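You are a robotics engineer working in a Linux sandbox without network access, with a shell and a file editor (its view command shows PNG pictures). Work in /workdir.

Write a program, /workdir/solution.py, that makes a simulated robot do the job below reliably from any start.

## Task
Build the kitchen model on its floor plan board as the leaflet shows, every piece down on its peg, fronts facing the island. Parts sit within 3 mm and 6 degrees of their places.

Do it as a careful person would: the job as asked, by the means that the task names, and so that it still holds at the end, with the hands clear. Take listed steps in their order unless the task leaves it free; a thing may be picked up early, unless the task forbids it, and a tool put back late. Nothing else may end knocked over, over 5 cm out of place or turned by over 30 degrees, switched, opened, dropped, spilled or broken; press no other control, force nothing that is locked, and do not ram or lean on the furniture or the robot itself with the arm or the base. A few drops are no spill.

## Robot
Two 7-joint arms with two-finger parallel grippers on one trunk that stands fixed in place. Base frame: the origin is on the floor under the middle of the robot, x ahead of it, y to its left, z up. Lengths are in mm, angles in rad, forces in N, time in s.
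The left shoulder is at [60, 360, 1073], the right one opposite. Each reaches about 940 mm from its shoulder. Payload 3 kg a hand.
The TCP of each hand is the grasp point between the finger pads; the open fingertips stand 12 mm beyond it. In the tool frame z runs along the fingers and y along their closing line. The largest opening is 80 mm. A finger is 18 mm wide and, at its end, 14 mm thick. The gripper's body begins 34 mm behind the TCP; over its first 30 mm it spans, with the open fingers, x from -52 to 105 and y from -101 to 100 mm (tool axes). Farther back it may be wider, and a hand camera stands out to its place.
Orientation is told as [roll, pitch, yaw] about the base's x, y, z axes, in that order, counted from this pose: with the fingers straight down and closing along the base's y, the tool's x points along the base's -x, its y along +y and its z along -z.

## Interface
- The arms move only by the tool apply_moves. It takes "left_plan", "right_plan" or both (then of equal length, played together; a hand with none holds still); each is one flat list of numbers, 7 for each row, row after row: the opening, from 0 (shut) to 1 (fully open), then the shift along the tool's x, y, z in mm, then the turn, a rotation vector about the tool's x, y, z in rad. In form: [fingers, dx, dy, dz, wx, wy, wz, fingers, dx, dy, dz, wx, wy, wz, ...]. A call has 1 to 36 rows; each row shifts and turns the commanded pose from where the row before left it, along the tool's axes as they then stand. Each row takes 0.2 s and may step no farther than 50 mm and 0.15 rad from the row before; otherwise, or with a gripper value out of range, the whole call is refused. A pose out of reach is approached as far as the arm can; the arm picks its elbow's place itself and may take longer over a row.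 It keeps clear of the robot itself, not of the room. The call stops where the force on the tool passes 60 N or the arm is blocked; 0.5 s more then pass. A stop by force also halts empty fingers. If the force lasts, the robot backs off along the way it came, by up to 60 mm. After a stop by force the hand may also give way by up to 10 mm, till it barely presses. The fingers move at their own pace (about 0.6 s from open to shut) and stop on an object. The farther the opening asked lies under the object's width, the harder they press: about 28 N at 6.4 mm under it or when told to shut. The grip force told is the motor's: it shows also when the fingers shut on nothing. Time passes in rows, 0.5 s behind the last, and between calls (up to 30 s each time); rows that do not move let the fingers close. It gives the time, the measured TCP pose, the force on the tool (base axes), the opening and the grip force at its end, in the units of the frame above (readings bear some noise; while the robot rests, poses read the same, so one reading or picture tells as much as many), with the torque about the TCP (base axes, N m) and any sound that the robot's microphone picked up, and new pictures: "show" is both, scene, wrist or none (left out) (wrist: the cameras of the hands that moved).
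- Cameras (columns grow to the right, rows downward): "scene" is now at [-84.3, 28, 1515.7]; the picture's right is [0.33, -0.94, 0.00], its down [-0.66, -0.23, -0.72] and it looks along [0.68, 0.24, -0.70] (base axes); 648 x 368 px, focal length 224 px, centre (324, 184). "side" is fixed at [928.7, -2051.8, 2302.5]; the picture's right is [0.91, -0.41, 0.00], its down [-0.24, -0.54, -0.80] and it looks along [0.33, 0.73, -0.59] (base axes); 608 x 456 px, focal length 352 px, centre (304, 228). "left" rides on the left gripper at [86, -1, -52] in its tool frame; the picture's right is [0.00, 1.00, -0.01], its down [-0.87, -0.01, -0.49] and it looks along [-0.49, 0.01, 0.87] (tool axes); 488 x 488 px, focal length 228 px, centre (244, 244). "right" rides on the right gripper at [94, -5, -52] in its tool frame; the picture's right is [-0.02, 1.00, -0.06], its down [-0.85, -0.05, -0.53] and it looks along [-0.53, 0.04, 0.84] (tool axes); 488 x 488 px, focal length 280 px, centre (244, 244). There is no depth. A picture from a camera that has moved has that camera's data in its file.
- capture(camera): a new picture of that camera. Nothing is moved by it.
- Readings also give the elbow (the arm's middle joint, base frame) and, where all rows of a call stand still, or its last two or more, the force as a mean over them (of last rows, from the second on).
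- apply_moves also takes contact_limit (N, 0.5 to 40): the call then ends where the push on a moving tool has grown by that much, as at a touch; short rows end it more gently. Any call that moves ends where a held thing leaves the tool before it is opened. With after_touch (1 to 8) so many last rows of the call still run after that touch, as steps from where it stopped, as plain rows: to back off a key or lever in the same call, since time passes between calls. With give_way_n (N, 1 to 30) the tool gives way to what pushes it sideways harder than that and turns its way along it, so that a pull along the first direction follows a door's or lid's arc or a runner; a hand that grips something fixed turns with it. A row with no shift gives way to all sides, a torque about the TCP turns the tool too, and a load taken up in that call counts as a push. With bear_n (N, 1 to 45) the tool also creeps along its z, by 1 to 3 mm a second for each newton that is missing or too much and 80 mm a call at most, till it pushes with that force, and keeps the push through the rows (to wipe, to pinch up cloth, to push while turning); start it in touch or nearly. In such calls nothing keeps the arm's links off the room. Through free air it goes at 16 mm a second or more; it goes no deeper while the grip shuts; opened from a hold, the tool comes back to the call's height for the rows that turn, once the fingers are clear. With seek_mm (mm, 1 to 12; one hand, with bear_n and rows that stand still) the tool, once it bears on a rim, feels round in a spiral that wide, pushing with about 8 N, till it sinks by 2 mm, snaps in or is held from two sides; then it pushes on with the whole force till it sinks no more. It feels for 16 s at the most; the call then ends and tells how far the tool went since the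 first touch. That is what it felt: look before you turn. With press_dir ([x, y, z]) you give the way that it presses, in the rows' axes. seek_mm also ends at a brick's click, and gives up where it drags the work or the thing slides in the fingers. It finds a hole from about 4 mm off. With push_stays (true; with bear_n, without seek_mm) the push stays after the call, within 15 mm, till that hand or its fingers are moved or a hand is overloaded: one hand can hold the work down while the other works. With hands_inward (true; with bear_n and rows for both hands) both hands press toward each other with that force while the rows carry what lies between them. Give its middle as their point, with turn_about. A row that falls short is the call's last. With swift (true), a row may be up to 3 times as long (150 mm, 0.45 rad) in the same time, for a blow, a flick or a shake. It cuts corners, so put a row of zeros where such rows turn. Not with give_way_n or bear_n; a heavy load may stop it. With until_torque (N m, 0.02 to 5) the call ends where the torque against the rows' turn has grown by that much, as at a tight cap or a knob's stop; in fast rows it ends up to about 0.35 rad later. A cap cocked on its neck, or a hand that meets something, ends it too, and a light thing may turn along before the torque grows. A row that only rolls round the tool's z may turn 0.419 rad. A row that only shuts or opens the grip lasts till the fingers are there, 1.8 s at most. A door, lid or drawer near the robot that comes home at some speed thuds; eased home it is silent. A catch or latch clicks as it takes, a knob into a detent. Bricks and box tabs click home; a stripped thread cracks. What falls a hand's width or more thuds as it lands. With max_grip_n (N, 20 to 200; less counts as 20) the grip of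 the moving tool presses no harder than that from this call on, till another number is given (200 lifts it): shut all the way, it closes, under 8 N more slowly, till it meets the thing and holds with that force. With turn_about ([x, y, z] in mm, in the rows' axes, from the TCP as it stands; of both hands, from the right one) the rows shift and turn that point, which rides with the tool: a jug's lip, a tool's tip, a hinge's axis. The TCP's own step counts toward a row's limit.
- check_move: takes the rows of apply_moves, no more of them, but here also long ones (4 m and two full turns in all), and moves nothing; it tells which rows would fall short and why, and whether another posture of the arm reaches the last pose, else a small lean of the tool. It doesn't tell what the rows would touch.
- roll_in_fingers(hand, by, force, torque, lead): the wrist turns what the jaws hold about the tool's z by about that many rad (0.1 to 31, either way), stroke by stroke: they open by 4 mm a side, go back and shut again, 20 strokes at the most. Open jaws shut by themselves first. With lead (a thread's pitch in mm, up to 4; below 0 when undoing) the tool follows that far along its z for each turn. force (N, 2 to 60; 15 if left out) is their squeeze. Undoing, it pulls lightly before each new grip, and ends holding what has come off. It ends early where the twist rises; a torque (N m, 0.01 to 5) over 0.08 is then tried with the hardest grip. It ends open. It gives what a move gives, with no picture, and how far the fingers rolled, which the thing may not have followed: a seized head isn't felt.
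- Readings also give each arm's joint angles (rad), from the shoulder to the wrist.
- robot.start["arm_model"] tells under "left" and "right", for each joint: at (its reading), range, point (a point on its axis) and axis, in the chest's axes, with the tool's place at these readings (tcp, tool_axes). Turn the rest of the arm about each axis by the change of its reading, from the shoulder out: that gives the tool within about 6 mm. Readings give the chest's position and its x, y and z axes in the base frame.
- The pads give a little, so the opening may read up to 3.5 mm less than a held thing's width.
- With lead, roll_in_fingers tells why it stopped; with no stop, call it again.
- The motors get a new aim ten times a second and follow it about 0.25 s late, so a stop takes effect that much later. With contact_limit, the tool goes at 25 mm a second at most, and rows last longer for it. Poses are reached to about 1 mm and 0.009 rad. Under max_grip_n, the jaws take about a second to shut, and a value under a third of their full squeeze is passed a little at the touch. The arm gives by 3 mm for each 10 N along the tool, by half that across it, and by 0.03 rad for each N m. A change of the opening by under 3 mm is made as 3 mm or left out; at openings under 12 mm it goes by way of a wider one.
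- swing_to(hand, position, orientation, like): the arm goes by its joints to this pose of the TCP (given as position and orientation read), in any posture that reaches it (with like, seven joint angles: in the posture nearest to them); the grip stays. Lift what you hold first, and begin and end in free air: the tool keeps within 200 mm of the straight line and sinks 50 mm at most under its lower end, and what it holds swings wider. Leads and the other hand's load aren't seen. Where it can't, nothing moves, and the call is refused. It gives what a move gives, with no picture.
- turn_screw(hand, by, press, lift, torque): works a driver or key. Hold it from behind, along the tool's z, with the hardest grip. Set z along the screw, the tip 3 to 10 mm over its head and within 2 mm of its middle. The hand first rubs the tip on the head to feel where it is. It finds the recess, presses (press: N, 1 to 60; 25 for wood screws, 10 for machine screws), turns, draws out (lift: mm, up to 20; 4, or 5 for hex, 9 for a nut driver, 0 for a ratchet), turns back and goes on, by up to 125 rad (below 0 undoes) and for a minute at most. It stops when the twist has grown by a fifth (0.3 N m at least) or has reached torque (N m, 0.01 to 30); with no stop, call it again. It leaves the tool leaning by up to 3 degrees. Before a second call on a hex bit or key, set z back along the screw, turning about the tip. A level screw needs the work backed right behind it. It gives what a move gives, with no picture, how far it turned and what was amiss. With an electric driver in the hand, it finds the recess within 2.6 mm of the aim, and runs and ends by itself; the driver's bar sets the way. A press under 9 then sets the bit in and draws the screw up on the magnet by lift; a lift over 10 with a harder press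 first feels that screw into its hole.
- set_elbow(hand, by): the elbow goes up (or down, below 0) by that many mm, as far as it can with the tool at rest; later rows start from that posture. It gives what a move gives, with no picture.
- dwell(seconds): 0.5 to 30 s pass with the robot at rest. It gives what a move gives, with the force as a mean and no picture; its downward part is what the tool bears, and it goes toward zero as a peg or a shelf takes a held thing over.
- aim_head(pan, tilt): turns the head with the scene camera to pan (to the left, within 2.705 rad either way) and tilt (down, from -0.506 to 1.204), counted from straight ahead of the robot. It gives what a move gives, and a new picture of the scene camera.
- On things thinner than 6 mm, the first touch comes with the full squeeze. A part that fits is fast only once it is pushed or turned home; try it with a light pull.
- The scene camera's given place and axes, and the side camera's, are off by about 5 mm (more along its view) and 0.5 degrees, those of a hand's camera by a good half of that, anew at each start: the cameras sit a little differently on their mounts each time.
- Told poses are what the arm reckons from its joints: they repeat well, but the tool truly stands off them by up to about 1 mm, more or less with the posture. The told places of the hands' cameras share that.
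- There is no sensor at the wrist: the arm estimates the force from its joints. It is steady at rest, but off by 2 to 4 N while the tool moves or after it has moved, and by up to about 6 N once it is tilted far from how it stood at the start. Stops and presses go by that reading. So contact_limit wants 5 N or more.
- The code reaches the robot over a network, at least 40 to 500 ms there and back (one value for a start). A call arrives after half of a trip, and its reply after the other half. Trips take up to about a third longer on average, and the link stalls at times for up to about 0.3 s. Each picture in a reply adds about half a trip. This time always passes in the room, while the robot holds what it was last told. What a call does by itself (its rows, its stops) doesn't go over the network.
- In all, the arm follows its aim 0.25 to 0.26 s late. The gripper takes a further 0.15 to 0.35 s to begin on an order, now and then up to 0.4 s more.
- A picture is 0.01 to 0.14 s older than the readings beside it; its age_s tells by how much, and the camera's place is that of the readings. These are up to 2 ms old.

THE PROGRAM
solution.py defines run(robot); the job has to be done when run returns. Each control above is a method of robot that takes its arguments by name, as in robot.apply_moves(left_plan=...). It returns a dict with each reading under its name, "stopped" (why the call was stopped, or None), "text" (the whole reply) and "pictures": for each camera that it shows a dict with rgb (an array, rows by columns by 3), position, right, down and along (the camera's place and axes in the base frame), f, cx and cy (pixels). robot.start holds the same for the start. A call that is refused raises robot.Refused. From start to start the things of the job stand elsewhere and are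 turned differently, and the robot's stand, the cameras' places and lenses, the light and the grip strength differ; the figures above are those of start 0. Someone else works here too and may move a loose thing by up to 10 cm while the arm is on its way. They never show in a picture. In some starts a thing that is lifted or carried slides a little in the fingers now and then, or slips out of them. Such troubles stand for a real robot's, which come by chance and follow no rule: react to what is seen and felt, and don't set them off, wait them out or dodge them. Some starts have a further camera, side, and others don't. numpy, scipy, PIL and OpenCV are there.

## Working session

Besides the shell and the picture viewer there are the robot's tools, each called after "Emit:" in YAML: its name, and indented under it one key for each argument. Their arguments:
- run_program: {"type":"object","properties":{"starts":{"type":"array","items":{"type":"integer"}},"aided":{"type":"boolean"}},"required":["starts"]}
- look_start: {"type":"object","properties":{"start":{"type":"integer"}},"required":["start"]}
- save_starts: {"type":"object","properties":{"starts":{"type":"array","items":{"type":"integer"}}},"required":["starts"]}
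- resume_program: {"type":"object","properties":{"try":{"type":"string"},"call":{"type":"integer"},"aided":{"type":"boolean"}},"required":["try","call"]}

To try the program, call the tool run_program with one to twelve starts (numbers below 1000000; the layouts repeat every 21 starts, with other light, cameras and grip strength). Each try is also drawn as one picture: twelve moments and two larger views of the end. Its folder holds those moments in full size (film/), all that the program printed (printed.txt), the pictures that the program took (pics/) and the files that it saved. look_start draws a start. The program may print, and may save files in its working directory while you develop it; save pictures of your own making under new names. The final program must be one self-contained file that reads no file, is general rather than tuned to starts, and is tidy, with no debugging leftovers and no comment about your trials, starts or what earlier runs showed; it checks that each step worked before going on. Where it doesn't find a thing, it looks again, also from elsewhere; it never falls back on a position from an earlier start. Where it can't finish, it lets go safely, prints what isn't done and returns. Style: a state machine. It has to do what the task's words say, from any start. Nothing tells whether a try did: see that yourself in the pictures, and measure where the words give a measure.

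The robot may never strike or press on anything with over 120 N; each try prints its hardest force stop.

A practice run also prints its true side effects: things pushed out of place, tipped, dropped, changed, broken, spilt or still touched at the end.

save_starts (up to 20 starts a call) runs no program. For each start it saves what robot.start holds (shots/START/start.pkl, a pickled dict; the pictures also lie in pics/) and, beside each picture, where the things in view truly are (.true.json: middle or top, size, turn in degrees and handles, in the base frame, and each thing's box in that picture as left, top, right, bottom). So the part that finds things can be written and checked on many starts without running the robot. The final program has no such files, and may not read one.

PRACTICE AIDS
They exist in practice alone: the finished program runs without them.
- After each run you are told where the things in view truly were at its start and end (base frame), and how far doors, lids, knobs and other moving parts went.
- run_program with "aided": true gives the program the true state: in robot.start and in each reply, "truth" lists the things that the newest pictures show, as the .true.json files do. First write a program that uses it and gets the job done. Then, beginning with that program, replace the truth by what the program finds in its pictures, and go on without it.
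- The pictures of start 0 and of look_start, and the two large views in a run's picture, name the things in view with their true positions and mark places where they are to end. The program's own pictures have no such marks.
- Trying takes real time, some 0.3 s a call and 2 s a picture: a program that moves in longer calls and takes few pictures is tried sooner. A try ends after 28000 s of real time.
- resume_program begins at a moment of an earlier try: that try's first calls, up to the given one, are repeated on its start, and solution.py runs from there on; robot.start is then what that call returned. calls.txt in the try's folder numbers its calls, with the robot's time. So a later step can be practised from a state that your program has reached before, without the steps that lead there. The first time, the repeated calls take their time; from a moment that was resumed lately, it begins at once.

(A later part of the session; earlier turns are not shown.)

```bash
cd /workdir/dev; cat src/70_job.py
```

```text
# ---------------------------------------------------------------- the job

OVERVIEWS = (   # rounds of places to look for the board from, for each arm: x, y, heading and lean
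    (((380, 330, 0, 0.15), (520, 330, -0.7, 0)), ((380, -100, 0, 0.15), (560, -120, 0.7, 0))),
    (((600, 250, 0, -0.3), (420, 300, -1.4, 0)), ((600, -100, 0, -0.3), (420, -150, 1.4, 0))))
OVERVIEW_HEIGHT = 1140.0
CALIBRATION_REACHES = (7, 6, 5, 5, 5, 4, 4, 3, 3, 2, 1.5, 1.5)
SLIDE_FORCES = (7, 11, 15)
MOST_TROUBLES, MOST_MOVES, MOST_PRESSES, MOST_INSPECTIONS = 10, 80, 9, 3


class Job:
    """The state machine. Each state is the method of its name, which gives the next state."""

    def __init__(self, robot):
        self.robot = robot
        self.arms = [Arm(robot, hand) for hand in HANDS]
        self.scene = self.lookout = self.planner = None
        self.move = None
        self.held = None        # the pose of the held piece in the tool frame
        self.leads = []         # places near which something has to be looked for
        self.shifted = set()    # pieces that have been set down elsewhere, so that they can be seen anew
        self.troubles = collections.Counter()
        self.moves = self.slides = self.second_looks = self.inspections = 0
        self.approved = False

    def run(self):
        state = State.OVERVIEW
        while state:
            log(f"== {state.name} t={max(a.reply['t'] for a in self.arms)}")  #DEV
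            if max(a.reply['t'] for a in self.arms) > CAP: state = State.FINISH  #DEV
            try:
                state = getattr(self, state.name.lower())()
            except Exception as trouble:
                if not isinstance(trouble, Trouble): import traceback; log("CRASH", traceback.format_exc())  #DEV
                state = self.after(trouble, state)

    def after(self, trouble, state):
        """The state to go on with after a trouble."""
        print(f"{state.name.lower()}: {trouble}")
        log("TROUBLE", state.name, trouble)  #DEV
        step = self.scene and self.scene.next_piece()
        self.troubles[step] += 1
        if state is State.FINISH:
            return None
        return State.RECOVER if self.planner and self.troubles[step] < MOST_TROUBLES else State.FINISH

    def overview(self):
        shots = []
        for arm in self.arms:
            raised = shifted(arm.aim, (OVERVIEW_HEIGHT - arm.aim[2, 3]) * UP)
            arm.move([raised, pose((380, arm.side * 330, OVERVIEW_HEIGHT), FINGERS_DOWN)], opening=FULL_GAP)
        for places in OVERVIEWS:
            for arm, views in zip(self.arms, places):
                for x, y, heading, lean in views:
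                    view = pose((x, y, OVERVIEW_HEIGHT), rot_z(heading) @ rot([0, lean, 0]) @ FINGERS_DOWN)
                    arm.follow(arm.sweep(arm.aim, view, 45))
                    shots.append(arm.shoot())
                    record(None, shots[-1])  #DEV
            merit, board, scale = find_board(shots)
            log("overview", merit, six(board), scale)  #DEV
            if merit > 0.3:
                self.scene = Scene(find_table(shots, board), board, scale)
                self.lookout = Lookout(self.scene, self.arms)
                return State.CALIBRATE
        raise Trouble("the floor plan board isn't to be seen")

    def calibrate(self):
        scene, shots = self.scene, []
        for _ in range(2):
            shots += [shot for arm in self.arms[::-1] for shot in self.lookout.look_at_board(arm)]
            board, scale = fit_board(shots, scene.board, scene.scale, (8, 6, 4))
            if agreement(shots, BOARD.scaled(scale), board, slack=3)[0] < 0.4:
                _, board, scale = find_board(shots)
            board, scale = fit_board(shots, board, scale, CALIBRATION_REACHES, [arm.mount for arm in self.arms])
            log("calibrated", agreement(shots, BOARD.scaled(scale), board), six(board), scale, [a.mount for a in self.arms])  #DEV
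            if agreement(shots, BOARD.scaled(scale), board, slack=2)[0] > 0.55:
                scene.measure(board, scale)
                self.planner = Planner(scene, self.arms)
                return State.SEARCH
        raise Trouble("the close pictures don't show the board")

    def search(self):
        scene, lookout = self.scene, self.lookout
        places = self.leads + [scene.middle(name) for name in lookout.doubts if name in scene.poses]
        shots = lookout.look_over(places or None) or lookout.look_over()
        if not places:
            scene.leaflet = find_leaflet(shots, scene.table)
        lookout.review(places, shots)
        self.leads, lookout.doubts, fallen = [], set(), bool(places)
        for rounds_left in (3, 2, 1, 0):
            found = lookout.find(shots, fallen)
            unsure = [name for name in found if name in ORDER and not lookout.certain(name, shots)]
            missing = [name for name in ORDER if name not in scene.poses]
            log("found", found, "unsure", unsure, "missing", missing)  #DEV
            if not (rounds_left and unsure + missing):
                break
            shots += lookout.look_around(unsure, 2 + len(unsure)) if unsure else []
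            shots += lookout.look_over() if missing else []
            fallen |= bool(missing) and rounds_left < 3
            for family in FAMILIES:
                for name in set(family) & set(found) if set(family) & set(unsure + missing) else ():
                    scene.forget(name)
        for name in scene.loose():
            if name not in unsure and scene.sits(name, scene.poses[name], 2.8):
                scene.seated.append(name)
        scene.unproven -= set(found)
        scene.unproven |= {name for name in found if name in unsure or not upright(scene.poses[name])}
        compare(scene, found)  #DEV
        return State.CHOOSE

    def choose(self):
        name = self.scene.next_piece()
        if self.lookout.doubts or self.leads:
            return State.SEARCH
        if self.moves >= MOST_MOVES:
            return State.FINISH
        self.move = None
        if name is None:
            self.move = self.planner.put_back() if self.troubles[None] < 2 else None
            self.moves += 1
            return State.REACH if self.move else State.INSPECT
        if name not in self.scene.poses:
            self.troubles[name] += 3
            raise Trouble(f"the {name} isn't to be seen")
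        self.move = self.planner.next_move(name in self.scene.unproven and name not in self.shifted)
        if not self.move:
            self.leads.append(self.scene.middle(name))
            self.park()
            self.planner.forget_rehearsals()
            self.planner.shut_in = name if self.troubles[name] < 6 and self.planner.is_shut_in(name) else None
            raise Trouble(f"no hand can get the {name} to its peg")
        self.moves += 1
        return State.REACH

    def reach(self):
        arm = self.move.arm
        self.lookout.make_way_for(arm)
        arm.opening = self.move.opening
        arm.travel(self.planner.way_in(self.move))
        self.sight()
        return State.SEARCH if self.lookout.doubts else self.move.action

    def sight(self, shifts=((0, 0, 0),)):
        """Looks at the piece to be taken, which may be off by one of the shifts, and corrects the move by what is seen."""
        scene, move, name = self.scene, self.move, self.move.name
        shot, before = self.lookout.shoot(move.arm), scene.poses[name]
        shape, screens = scene.kit[name], scene.screens(name)
        spread = [2, 2, 0, 0, 0, 0.05 * (turns_alike(name) < 3 or not upright(before))]
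        fits = [fit_pose([shot], shape, shifted(before, shift), screens, spread, (8, 5, 3, 1.5)) for shift in shifts]
        scene.poses[name] = max(fits, key=lambda fit: merit_of([shot], shape, fit, screens))
        change = scene.poses[name] @ inv(before)
        move.stroke = [(change @ tool, gap) for tool, gap in move.stroke]
        self.lookout.check(shot)
        log("sight", name, six(inv(before) @ scene.poses[name]), "tool", six(inv(move.entry) @ move.arm.tool)); compare(scene, [name])  #DEV

    def go_down(self, height):
        """Brings the hand to that height above the move's entry, and sees that the piece is still there."""
        scene, move, arm, name = self.scene, self.move, self.move.arm, self.move.name
        body = arm.body(move.opening)
        depth = scene.boxes(name).top() - body.at(move.entry).bottom()
        close = arm.within_reach(shifted(move.entry, (depth + 10) * UP))
        arm.go(Journey(close, body, scene.things() + scene.top(), move.tools), 10, contact_limit=15)
        if not arm.follow([shifted(move.entry, height * UP)], 5, contact_limit=8):
            log("early touch", (arm.tool - move.entry)[:3, 3], arm.force)  #DEV
            if (arm.tool - move.entry)[2, 3] > height + 2.5:
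                raise Trouble(f"the fingers have met something above the {name}")
            arm.move([shifted(arm.aim, UP)])
            height = (arm.tool - move.entry)[2, 3]
        self.sight()
        if name in self.lookout.doubts:
            raise Trouble(f"the {name} isn't at the fingers")
        arm.home_in(shifted(move.entry, height * UP), np.zeros(3), 1.0)

    def touch_down(self):
        """Lowers the fingers till they bear."""
        move, arm = self.move, self.move.arm
        arm.follow([shifted(arm.aim, (move.entry[2, 3] - arm.tool[2, 3] - 5) * UP)], 2, rest=0, contact_limit=5)
        log("stroke touch", bool(arm.stopped), (arm.tool - move.entry)[:3, 3], arm.force); self.lookout.shoot(arm)  #DEV

    def slide(self):
        scene, move, arm = self.scene, self.move, self.move.arm
        self.go_down(scene.boxes(move.name).top() + 4 - arm.body(move.opening).at(move.entry).bottom())
        self.touch_down()
        if scene.rest_place is None:
            scene.rest_place = scene.poses.get("rest")
        self.planner.setbacks.append((arm.hand, move.tool, 1.5))
        arm.wipe(shifted(arm.aim, -1.5 * UP) @ inv(move.entry) @ move.tools, SLIDE_FORCES[self.slides % len(SLIDE_FORCES)])
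        self.slides += 1
        log("stroke wiped", six(inv(move.tool) @ arm.tool), arm.force, "want", apply(move.way[-1], self.scene.kit[move.name].middle), np.degrees(yaw_of(move.way[-1]))); self.lookout.shoot(arm)  #DEV
        arm.move([shifted(arm.aim, 12 * UP)], 3)
        self.withdraw(arm)
        self.leads.append(move.tool[:3, 3])
        self.lose(move.name)
        return State.SEARCH

    def shove(self):
        scene, arm, way = self.scene, self.move.arm, self.scene.table[:3, 1]
        self.go_down(0)
        ahead = (self.move.tool - arm.tool)[:3, 3] @ way
        arm.move([shifted(arm.aim, max(ahead - 30, 0) * way)], 5, rest=0, contact_limit=15)
        if arm.follow([shifted(arm.aim, 42 * way)], 2, rest=0, contact_limit=9):
            raise Trouble("the wall hasn't met the room's wall")
        log("stroke push", (arm.tool - self.move.tool)[:3, 3] @ way + 14, arm.force); self.lookout.shoot(arm)  #DEV
        finger, middle = np.sign(arm.tool[2, 1]), scene.middle("wall")
        ahead = (apply(arm.tool, (0, -finger * FULL_GAP / 2, 12)) - middle) @ way + scene.kit["wall"].size[0] / 2
        scene.poses["wall"] = scene.berth(middle + ahead * way, scene.poses["wall"][:3, 2])
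        self.move = self.planner.scoop(scene.poses["wall"], finger)[0]
        arm.move([shifted(arm.aim, -6 * way)], 3)
        return State.SCOOP

    def scoop(self):
        move, arm = self.move, self.move.arm
        self.sight(np.outer(range(-24, 25, 6), self.scene.table[:3, 0]))
        if "wall" in self.lookout.doubts:
            raise Trouble("the wall isn't at the fingers")
        arm.home_in(shifted(move.entry, SHOVE_HEIGHT * UP), np.zeros(3), 0.7)
        self.touch_down()
        arm.move([shifted(arm.aim, 0.4 * UP)])
        self.take()
        arm.move([shifted(arm.aim, -50 * self.scene.table[:3, 1])], 8)
        move.target = self.planner.refuge(move, self.held)
        return State.CARRY

    def grasp(self):
        self.go_down(0)
        self.take()
        return State.CARRY

    def take(self):
        """Runs the move's stroke, shuts the fingers and lifts the piece."""
        move, arm, name = self.move, self.move.arm, self.move.name
        offset = arm.aim @ inv(move.entry)
        for gap, part in itertools.groupby(move.stroke[1:], key=lambda step: step[1]):
            tools = [offset @ tool for tool, _ in part]
            if not arm.follow(tools, 4, turn=0.05, opening=gap, contact_limit=25):
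                if "left the tool" not in str(arm.stopped):
                    raise Trouble(f"the fingers don't get round the {name}")
                arm.move(tools[-1:], 4, turn=0.05, contact_limit=25)
            log("stroke", gap, True, arm.gap, arm.force); self.lookout.shoot(arm)  #DEV
        arm.move([], opening=0, rest=5)
        log("closed", arm.gap, move.width, arm.force)  #DEV
        if abs(arm.gap + 1 - move.width) > (3 if name in ORDER else 7):
            raise Trouble(f"the fingers haven't got the {name} squarely")
        self.held = pinched(inv(arm.tool) @ move.tool) @ inv(move.grip)
        self.second_looks = 0
        self.scene.unseat(name)
        if self.planner.shut_in == name:
            self.planner.shut_in = None
        arm.move([self.planner.lift(move, self.held, arm.aim)], 8)

    def holding(self):
        return self.held is not None and self.move.arm.gap > 2.5 and "left the tool" not in str(self.move.arm.stopped)

    def check_hold(self):
        if self.move.arm.gap < self.move.width - 6:
            self.move.width = self.move.arm.gap
            self.scene.unproven.add(self.move.name)
            raise Trouble(f"the {self.move.name} has slipped " + ("in" if self.holding() else "out of") + " the fingers")

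    def goal(self):
        return self.planner.goal(self.move, self.held)

    def carry(self):
        move = self.move
        inject(self)  #DEV
        move.arm.travel(self.planner.way_over(move, self.held, True), 30)
        self.take_aim(True)
        if move.target is not None:
            return State.SET_DOWN
        move.arm.go(self.planner.way_over(move, self.held, False), 10, contact_limit=9)
        return State.SEAT if self.take_aim() else State.CARRY

    def take_aim(self, high=False):
        """Looks at the held piece and at its target. Tells whether to go on: a slide is measured from higher up."""
        scene, move, arm, name = self.scene, self.move, self.move.arm, self.move.name
        self.check_hold()
        scene.poses[name] = arm.tool @ self.held
        shot = self.lookout.shoot(arm)
        shape, screens = scene.kit[name], scene.screens(name)
        in_view = high or share_in_view(shot, shape, scene.poses[name], screens) > 0.25
        tipped, suspected = len(move.stroke) > 1, high and self.second_looks > 0
        slid = fit_slide(shot, shape, self.held, screens, move.tool, tipped, suspected) if in_view else None
        if slid is not None: log("slid", "HL"[not high], six(slid @ inv(self.held))[[0, 2, 4]].round(1))  #DEV
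        if slid is not None and high:
            self.held = slid
            scene.poses[name] = arm.tool @ slid
        elif slid is not None and self.second_looks < 2:
            self.second_looks += 1
            return False
        if move.target is None:
            self.lookout.fit_base(name, shot)
        self.lookout.check(shot, name)
        compare(scene, [name, CARRIERS.get(name, "board")])  #DEV
        if self.lookout.doubts & {"board", CARRIERS.get(name)} and move.target is None:
            raise Trouble(f"the peg of the {name} isn't where it was")
        if move.target is None and not self.planner.has_room(move, self.goal()):
            raise Trouble(f"the {name} has slid too far in the fingers")
        return True

    def press(self, goal, limit, beyond=3):
        """Lowers the held piece till it bears; gives its height above the goal."""
        arm = self.move.arm
        drop = arm.tool[2, 3] - goal[2, 3] + beyond + limit / 3
        arm.follow([shifted(arm.aim, -drop * UP)], 2, rest=0, contact_limit=limit)
        log("press", six(inv(goal) @ arm.tool), arm.force, arm.stopped)  #DEV
        self.check_hold()
        return arm.tool[2, 3] - goal[2, 3]

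    def seat(self):
        arm, name, misses = self.move.arm, self.move.name, []
        peg = peg_height(name) * self.scene.scale
        for _ in range(MOST_PRESSES):
            goal, foot = self.goal(), self.held[:3, 3]
            hover = shifted(goal, next_offset(goal[:3, 1], misses) + (peg + 3) * UP)
            arm.move([arm.correction(hover)], 4, rest=0, contact_limit=9)
            arm.home_in(hover, foot, 0.6)
            tried = apply(arm.tool, foot) - apply(goal, foot)
            height = self.press(goal, 6)
            if 1.2 < height < peg + 1.5:
                height = self.press(goal, 16)
            log("tried", name, goal[:3, :3].T @ (tried * [1, 1, 0]), height)  #DEV
            if height < 2.8:
                return State.RELEASE
            misses.append((tried, height < peg - 1))
            arm.move([shifted(arm.aim, max(peg + 4 - height, 3) * UP)], 4)
            if height > peg + 2.5 and len(misses) > 1:
                break
            if not self.take_aim():
                return State.CARRY
        raise Trouble(f"the {name} doesn't go down on its peg")

    def set_down(self):
        move, goal = self.move, self.goal()
        move.arm.follow([shifted(goal, (move.arm.aim - goal)[2, 3] * UP), shifted(goal, 6 * UP)], 6, rest=0, contact_limit=8)
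        if self.press(goal, 6, 12) > 3 and self.press(goal, 9, 12) > self.planner.sag(move, self.held, goal) + 3:
            raise Trouble(f"something is under the {move.name}")
        return State.RELEASE

    def release(self):
        scene, move, arm, name = self.scene, self.move, self.move.arm, self.move.name
        goal = self.goal() @ self.held
        scene.poses[name] = shifted(goal, ((arm.tool @ self.held)[:3, 3] - goal[:3, 3]) * [1, 1, 0])
        self.let_go(self.planner.opening(name, arm, arm.tool, move.width))
        shot = self.lookout.shoot(arm)
        spread = [1, 1, 0, 0, 0, 0.03 * (turns_alike(name) < 3)]
        scene.poses[name] = fit_pose([shot], scene.kit[name], scene.poses[name], scene.screens(name), spread)
        self.lookout.confirmed.pop(name, None)
        self.lookout.check(shot)
        log("released", name, six(inv(goal) @ scene.poses[name])); compare(scene, [name])  #DEV
        if move.target is None:
            scene.poses[name] = scene.poses[name] @ inv(move.turn)
            scene.seated.append(name)
            if not scene.sits(name, scene.poses[name], 2.8):
                self.lookout.doubts.add(name)
        elif name in scene.unproven or move.settles:
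            self.shifted.add(name)
            self.lose(name)
        self.withdraw(arm)
        return State.CHOOSE

    def let_go(self, opening):
        """Opens the fingers and lifts them off the piece."""
        arm, self.held = self.move.arm, None
        arm.follow([], opening=opening)
        top = self.scene.boxes(self.move.name).top()
        arm.move([shifted(arm.aim, max(10, top + 20 - arm.body(opening).at(arm.tool).bottom()) * UP)], 10)

    def withdraw(self, arm):
        """Lifts the hand above all that stands on the table."""
        rise = self.scene.rise_to_clear(arm.body(arm.opening).at(arm.tool))
        if rise > 0:
            arm.move([arm.within_reach(shifted(arm.aim, rise * UP))], 30, rest=0)

    def park(self):
        for arm in self.arms:
            self.withdraw(arm)
        for arm in self.arms:
            self.lookout.park(arm)

    def lose(self, name):
        """Forgets a piece, so that it is looked for where it was last."""
        self.leads.append(self.scene.middle(name))
        self.scene.forget(name)

    def recover(self):
        move, scene = self.move, self.scene
        if move and self.held is not None:
            scene.poses[move.name] = move.arm.tool @ self.held
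            if self.holding():
                self.planner.setbacks.append((move.arm.hand, self.goal(), 5.0))
                self.leads.append(move.arm.tool[:3, 3])
                move.arm.follow([shifted(move.arm.aim, 15 * UP)], 8)
                move.target = self.planner.refuge(move, self.held)
                return State.CARRY
            self.held = None
            self.lose(move.name)
        elif move and move.name in scene.poses:
            self.planner.setbacks.append((move.arm.hand, move.tool, 5.0))
            self.lose(move.name)
            move.arm.follow([], opening=max(move.opening, move.arm.opening))
        self.move = None
        for arm in self.arms:
            self.withdraw(arm)
        return State.SEARCH

    def inspect(self):
        scene = self.scene
        self.inspections += 1
        shots = self.lookout.look_around(ORDER, 7)
        self.lookout.review([scene.middle(name) for name in ORDER], shots)
        self.approved = scene.next_piece() is None
        compare(scene, ORDER)  #DEV
        if self.approved or self.inspections >= MOST_INSPECTIONS:
            return State.FINISH
        self.leads += [scene.seat(name)[:3, 3] for name in ORDER if name not in scene.poses]
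        return State.CHOOSE

    def finish(self):
        undone = [name for name in ORDER if not self.scene or name not in self.scene.seated]
        print("Not on their pegs: " + ", ".join(undone) if undone else
              "The model is built." if self.approved else "The model is built, but not looked over.")
        if self.holding():
            arm = self.move.arm
            drop = self.planner.load(self.move, self.held).at(arm.tool).bottom() - self.scene.floor + 3
            arm.follow([shifted(arm.aim, -drop * UP)], 3, contact_limit=6)
            self.scene.poses[self.move.name] = arm.tool @ self.held
            self.let_go(self.move.width + FINGER_PLAY)
        if self.lookout:
            self.park()


def pinched(offset):
    """What is left of a piece's offset in the tool frame once the pads have squared it."""
    return pose(offset[:3, 3] * [1, 0, 1], rot(rotvec(offset[:3, :3]) * [0, 1, 0]))


def next_offset(closing, misses):
    """The level offset at which the peg most likely is; it is surest along the closing line.

    Each miss is an offset, and whether the piece sank as far as the peg's chamfer there.
    """
    grid = level_grid((-5, -5), (5.1, 5.1), 0.25, 0)
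    along = grid @ unit(closing * [1, 1, 0])
    odds = np.exp(-0.5 * (np.sum(grid ** 2, 2) / 2.0 ** 2 + along ** 2 / 1.8 ** 2))
    for miss, chamfer in misses:
        distance = np.linalg.norm(grid[..., :2] - miss[:2], axis=2)
        odds *= ramp(distance, 0.8, 1.9) * (1 - 0.8 * ramp(distance, 2.4, 3.2) * chamfer)
    return grid.reshape(-1, 3)[ndimage.gaussian_filter(odds, 2.5).argmax()]


def run(robot):
    robot = spy(robot)  #DEV
    Job(robot).run()
    report()  #DEV
```

```bash
cd /workdir/dev; sed -n 250,312p src/65_plan.py; cat t85.py; cat t87.py; cat bg.sh; nproc; free -g
```

```text
    def is_shut_in(self, name):
        """Whether it is the seated pieces that keep the hands from a piece."""
        bare, built = (self.picks(name, self.scene.things(*gone), False)[0].min() for gone in (ORDER, self.scene.loose()))
        return np.isfinite(bare) and not np.isfinite(built)

    def prospects(self, name, places):
        """What it will cost to stand a piece up that is laid down in each of these poses."""
        standing = self.stops(name, 2, True, None)[2].min(0, initial=np.inf)
        return (self.rate(name, places, self.scene.things(name), np.isfinite(standing))[0] + standing).min(1, initial=20)

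    def refuge(self, move, held):
        """A place close by to set the held piece down at."""
        scene, name, options = self.scene, move.name, []
        for (turned, cost), rise in itertools.product(self.places(name, standing_turns(name), 6), (0, 5)):
            tools = (np.array(turned)[:, None] @ self.grips[name].alike @ inv(held)).reshape(-1, 4, 4)
            costs = hand_costs(move.arm, shifted(tools, rise * UP), move.width + FINGER_PLAY, scene.things(name), scene.floor)
            costs += cost + rise + self.reluctance(move.arm, tools)
            options += [option for option in zip(costs, tools @ held) if np.isfinite(option[0])]
        if not options:
            raise Trouble(f"there is no place to set the {name} down")
        costs, places = map(np.array, zip(*sorted(options, key=lambda option: option[0] - 8 * upright(option[1]))[:50]))
        return places[0] if upright(places[0]) else places[np.argmin(costs + self.prospects(name, places))]

    def rough_picks(self, name):
        """Moves that take a piece, even close to the room's wall or askew so that the fingers turn it; with their costs."""
        scene, grips = self.scene, self.grips[name]
        things = scene.things(name)[1:] + ROOM[:1].at(scene.table).grown(-18)
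        for skew, rise, arm in itertools.product((0, -0.25, 0.25, -0.5, 0.5, -0.7, 0.7), (0, 3, 5), self.arms):
            T = nudged(scene.poses[name], np.array([0, 0, 0, 0, 0, skew]), scene.middle(name))
            (costs,), (tools,) = grips.rate(arm, [shifted(T, rise * UP)], things, scene.floor, ~grips.by_corners | (not skew))
            for i in np.flatnonzero(np.isfinite(costs)):
                gap = min(FULL_GAP, grips.widths[i] + FINGER_PLAY + 45 * abs(skew))
                move = Move(State.GRASP, name, arm, [(tools[i], gap)], grips.widths[i], inv(T) @ tools[i])
                if not skew or arm.body(gap).at(tools[i]).gap(things + scene.boxes(name), 3) > 1:
                    yield costs[i] + 25 * abs(skew) + rise / 2 + self.reluctance(arm, tools[i]), move

    def salvage(self, name):
        """The move that brings a piece into the open, and lets it settle there from as near upright as the hand can."""
        scene, shape, options = self.scene, self.scene.kit[name], []
        flatness = shape.size[:2].min() / shape.size[2]
        play, reach = (0.03, 60) if name == "wall" else (0.55 * np.arctan(flatness), 75)
        for (cost, move), lean in itertools.product(self.rough_picks(name), np.radians(range(-reach, reach + 1, 5))):
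            T = shape.resting(rot([0, lean, 0]) @ FINGERS_DOWN @ move.grip[:3, :3].T, 0 * UP)
            tilt = np.arccos(np.clip(T[2, 2], -1, 1))
            steady = tilt < play or abs(tilt - np.pi / 2) < min(play, 0.35) if flatness < 2 else tilt < 1.7
            if steady and move.arm.body(move.width)[4:].at(T @ move.grip).bottom() > 1:
                options += [(cost + 15 * tilt, move, T)] * bool(np.isfinite(cost))
        points, things = [point for point, _ in self.spots(name, 5, False)], scene.things(name)
        for _, move, T in sorted(options, key=lambda option: option[0])[:300]:
            rise = max(0, 1 - move.arm.body(move.width).at(T @ move.grip).bottom())
            places = np.array([pose(point + rise * UP, rot_z(yaw)) @ T for point in points for yaw in np.arange(12) * np.pi / 6])
            costs = (hand_costs(move.arm, places @ move.grip, move.width + FINGER_PLAY, things, scene.floor)
                     + self.reluctance(move.arm, places @ move.grip))
            costs[shape.boxes.at_each(places).gaps(things, 9).reshape(len(places), -1).min(1) < 8] = np.inf
            if rise < 6 and np.isfinite(costs).any():
                if T[2, 2] < 0.7:
                    costs[np.isfinite(costs)] += self.prospects(name, places[np.isfinite(costs)])
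                log("move", name, move.arm.hand, "tool", move.tool[:3, 3], move.tool[:3, 2], move.width, move.opening, "salvage", _, six(places[costs.argmin()]), np.degrees(np.arccos(min(1, T[2, 2]))))  #DEV
                return dataclasses.replace(move, target=places[costs.argmin()], settles=True)
        return None

    def hand_room(self, arm, stroke):
"""moved (even numbers) or dropped (odd) pieces at any stage: can the planner get them to their pegs?"""
from t11 import *
LAY=[k for k in range(1,22) if k!=11];CACHE={}
def case(i):
    rng=np.random.default_rng(i);s=LAY[rng.integers(20)]
    if s not in CACHE: CACHE[s]=scene_of(s),pickle.load(open(f'/workdir/data/seq{s}.pkl','rb'))
    (S,arms),seq=CACHE[s];S=copy.copy(S);e=seq[rng.integers(len(seq))];S.poses=dict(e['poses']);S.seated=list(e['seated']);name=e['name'];sh=S.kit[name]
    turns=standing_turns(name)+([rot([np.radians(78),0,0])] if name=='wall' else [])
    for _ in range(999):
        if i%2==0:
            T=shifted(S.poses[name],rot_z(rng.uniform(0,7))@[rng.uniform(50,100),0,0]);p=apply(T,sh.middle);q=apply(inv(S.table),p);r=np.linalg.norm(sh.size[:2])/2
            if abs(q[0])>298-r or abs(q[1])>476-r or abs(S.floor_at(p)-sh.boxes.at(T).bottom())>2: continue
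            b=sh.boxes.at(T)
            if b.gap(S.screens(name)+S.boxes('board')[int(S.floor_at(p)>S.floor+1):])>8 and (apply(inv(S.leaflet),p)[0]<0 or apply(inv(S.leaflet),p)[1]>0): S.poses[name]=T;return s,S,arms,name,q
            continue
        u=rng.uniform(0,1)*(1 if rng.random()<.6 else .2);p=e['way'][int(u*len(e['way']))][:3,3]+rng.normal(0,35,3);p[2]=S.floor_at(p)
        q=apply(inv(S.table),p)
        if abs(q[0])>298 or abs(q[1])>476 or (apply(inv(S.leaflet),p)[0]>0 and apply(inv(S.leaflet),p)[1]<0): continue
        T=sh.resting(rot_z(rng.uniform(0,7))@turns[rng.integers(len(turns))],p)
        if sh.size[2]>80 and T[2,2]<-.5: continue
        for dz in (0,5.6*S.scale) if p[2]>S.floor+1 else (0,):
            T=shifted(T,dz*UP);b=sh.boxes.at(T)
            if b.gap(S.screens(name)+S.boxes('board'))>-.01 and S.to_backstop(b)>0: S.poses[name]=T;return s,S,arms,name,q
    return s,S,arms,name,q
def settle_down(S,P,m):
    T=m.target;name=m.name;sh=S.kit[name];up=T[2,:3]
    cands=[(R@a[:3,:3])[2] for R in standing_turns(name) for a in P.grips[name].alike];u=max(cands,key=lambda u:u@up)
    R=Rotation.align_vectors([UP],[T[:3,:3]@u])[0].as_matrix()@T[:3,:3];p=apply(T,sh.middle);p[2]=S.floor_at(p)
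    S.poses[name]=sh.resting(R,p)
def solve(S,arms,name):
    P=Planner(S,arms);out=[];goal=S.next_piece()
    for k in range(30):
        m=P.next_move()
        if not m and 'DIG' not in out and P.is_shut_in(S.next_piece()): P.shut_in=S.next_piece();P.forget_rehearsals();out.append('DIG');continue
        if not m: return out+['FAIL']
        if m.grip is None and m.note[0]=='draw': out.append('DRAW');S.poses[m.name]=m.way[-1];continue
        if m.grip is None: return out+['slide']
        if m.name==P.shut_in: P.shut_in=None
        if m.name in S.seated: S.unseat(m.name);out.append('UN')
        if m.target is None:
            if m.name==goal: return out+['ok']
            S.poses[m.name]=S.seat(m.name);S.seated.append(m.name);out.append('+');continue
        if m.settles: out.append('S%d'%np.degrees(np.arccos(min(1,m.target[2,2]))));settle_down(S,P,m);continue
        out.append(m.name[:4]+'~'*(len(m.stroke)>1));S.poses[m.name]=m.target
    return out+['LOOP']
if __name__=='__main__':
    LOG[0]=open('/dev/null','w');t0=time.time();C=collections.Counter()
    for i in eval(sys.argv[1]):
        s,S,arms,name,q=case(i);T=S.poses[name];wall=S.to_backstop(S.boxes(name));near=min((S.boxes(name).gap(S.boxes(n)),n) for n in S.poses if n not in(name,'board'));t=time.time()
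        b=apply(inv(S.board),S.middle(name))/S.scale;lf=S.boxes(name).gap(LEAFLET.at(S.leaflet));ns=len(S.seated)
        try: out=solve(S,arms,name)
        except Exception as e: import traceback;out=[traceback.format_exc()[-300:],'CRASH']
        C['MD'[i%2]+out[-1]]+=1
        if out[-1] not in('ok','slide') or len(sys.argv)>2: print(i,'L',s,name,ns,T[:3,3].round(),'tbl',q[:2].round(),'brd',b[:2].round(),'up',T[2,:3].round(),'wall',round(wall),'leaf',round(lf),'near',round(near[0]),near[1],out,round(time.time()-t),flush=True)
    print(i,dict(C),round(time.time()-t0))
from t85 import *
import lay
from mos import mos
ims=[]
for i in eval(sys.argv[1]):
    s,S,arms,name,q=case(i);print('=====',i,name)
    ims.append(lay.top(S.poses,S.table,S.board,S.scale,extra=[(S.boxes(name).grown(4),(0,200,0)),(LEAFLET.at(S.leaflet),(150,150,150))]));cv2.putText(ims[-1],str(i),(5,20),0,.7,(0,0,0))
    if len(sys.argv)>2:
        P=Planner(S,arms)
        for k in range(int(sys.argv[2])):
            m=P.next_move()
            if not m or m.target is None: break
            if m.name in S.seated: S.unseat(m.name)
            if m.settles: settle_down(S,P,m)
            else: S.poses[m.name]=m.target
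mos(ims,'/tmp/lay.png',3,1)
#!/bin/sh
# bg.sh script rangeA rangeB [v]
export OMP_NUM_THREADS=1 OPENBLAS_NUM_THREADS=1
python3 $1 "$2" $4 > /tmp/a.txt 2>&1 &
python3 $1 "$3" $4 > /tmp/b.txt 2>&1; wait
cat /tmp/a.txt /tmp/b.txt | sed 's/  */ /g; s/\[ /[/g; s/\.\]/]/g; s/\. / /g' | cut -c1-220
2
               total        used        free      shared  buff/cache   available
Mem:               3           0           3           0           0           3
Swap:              0           0           0
```

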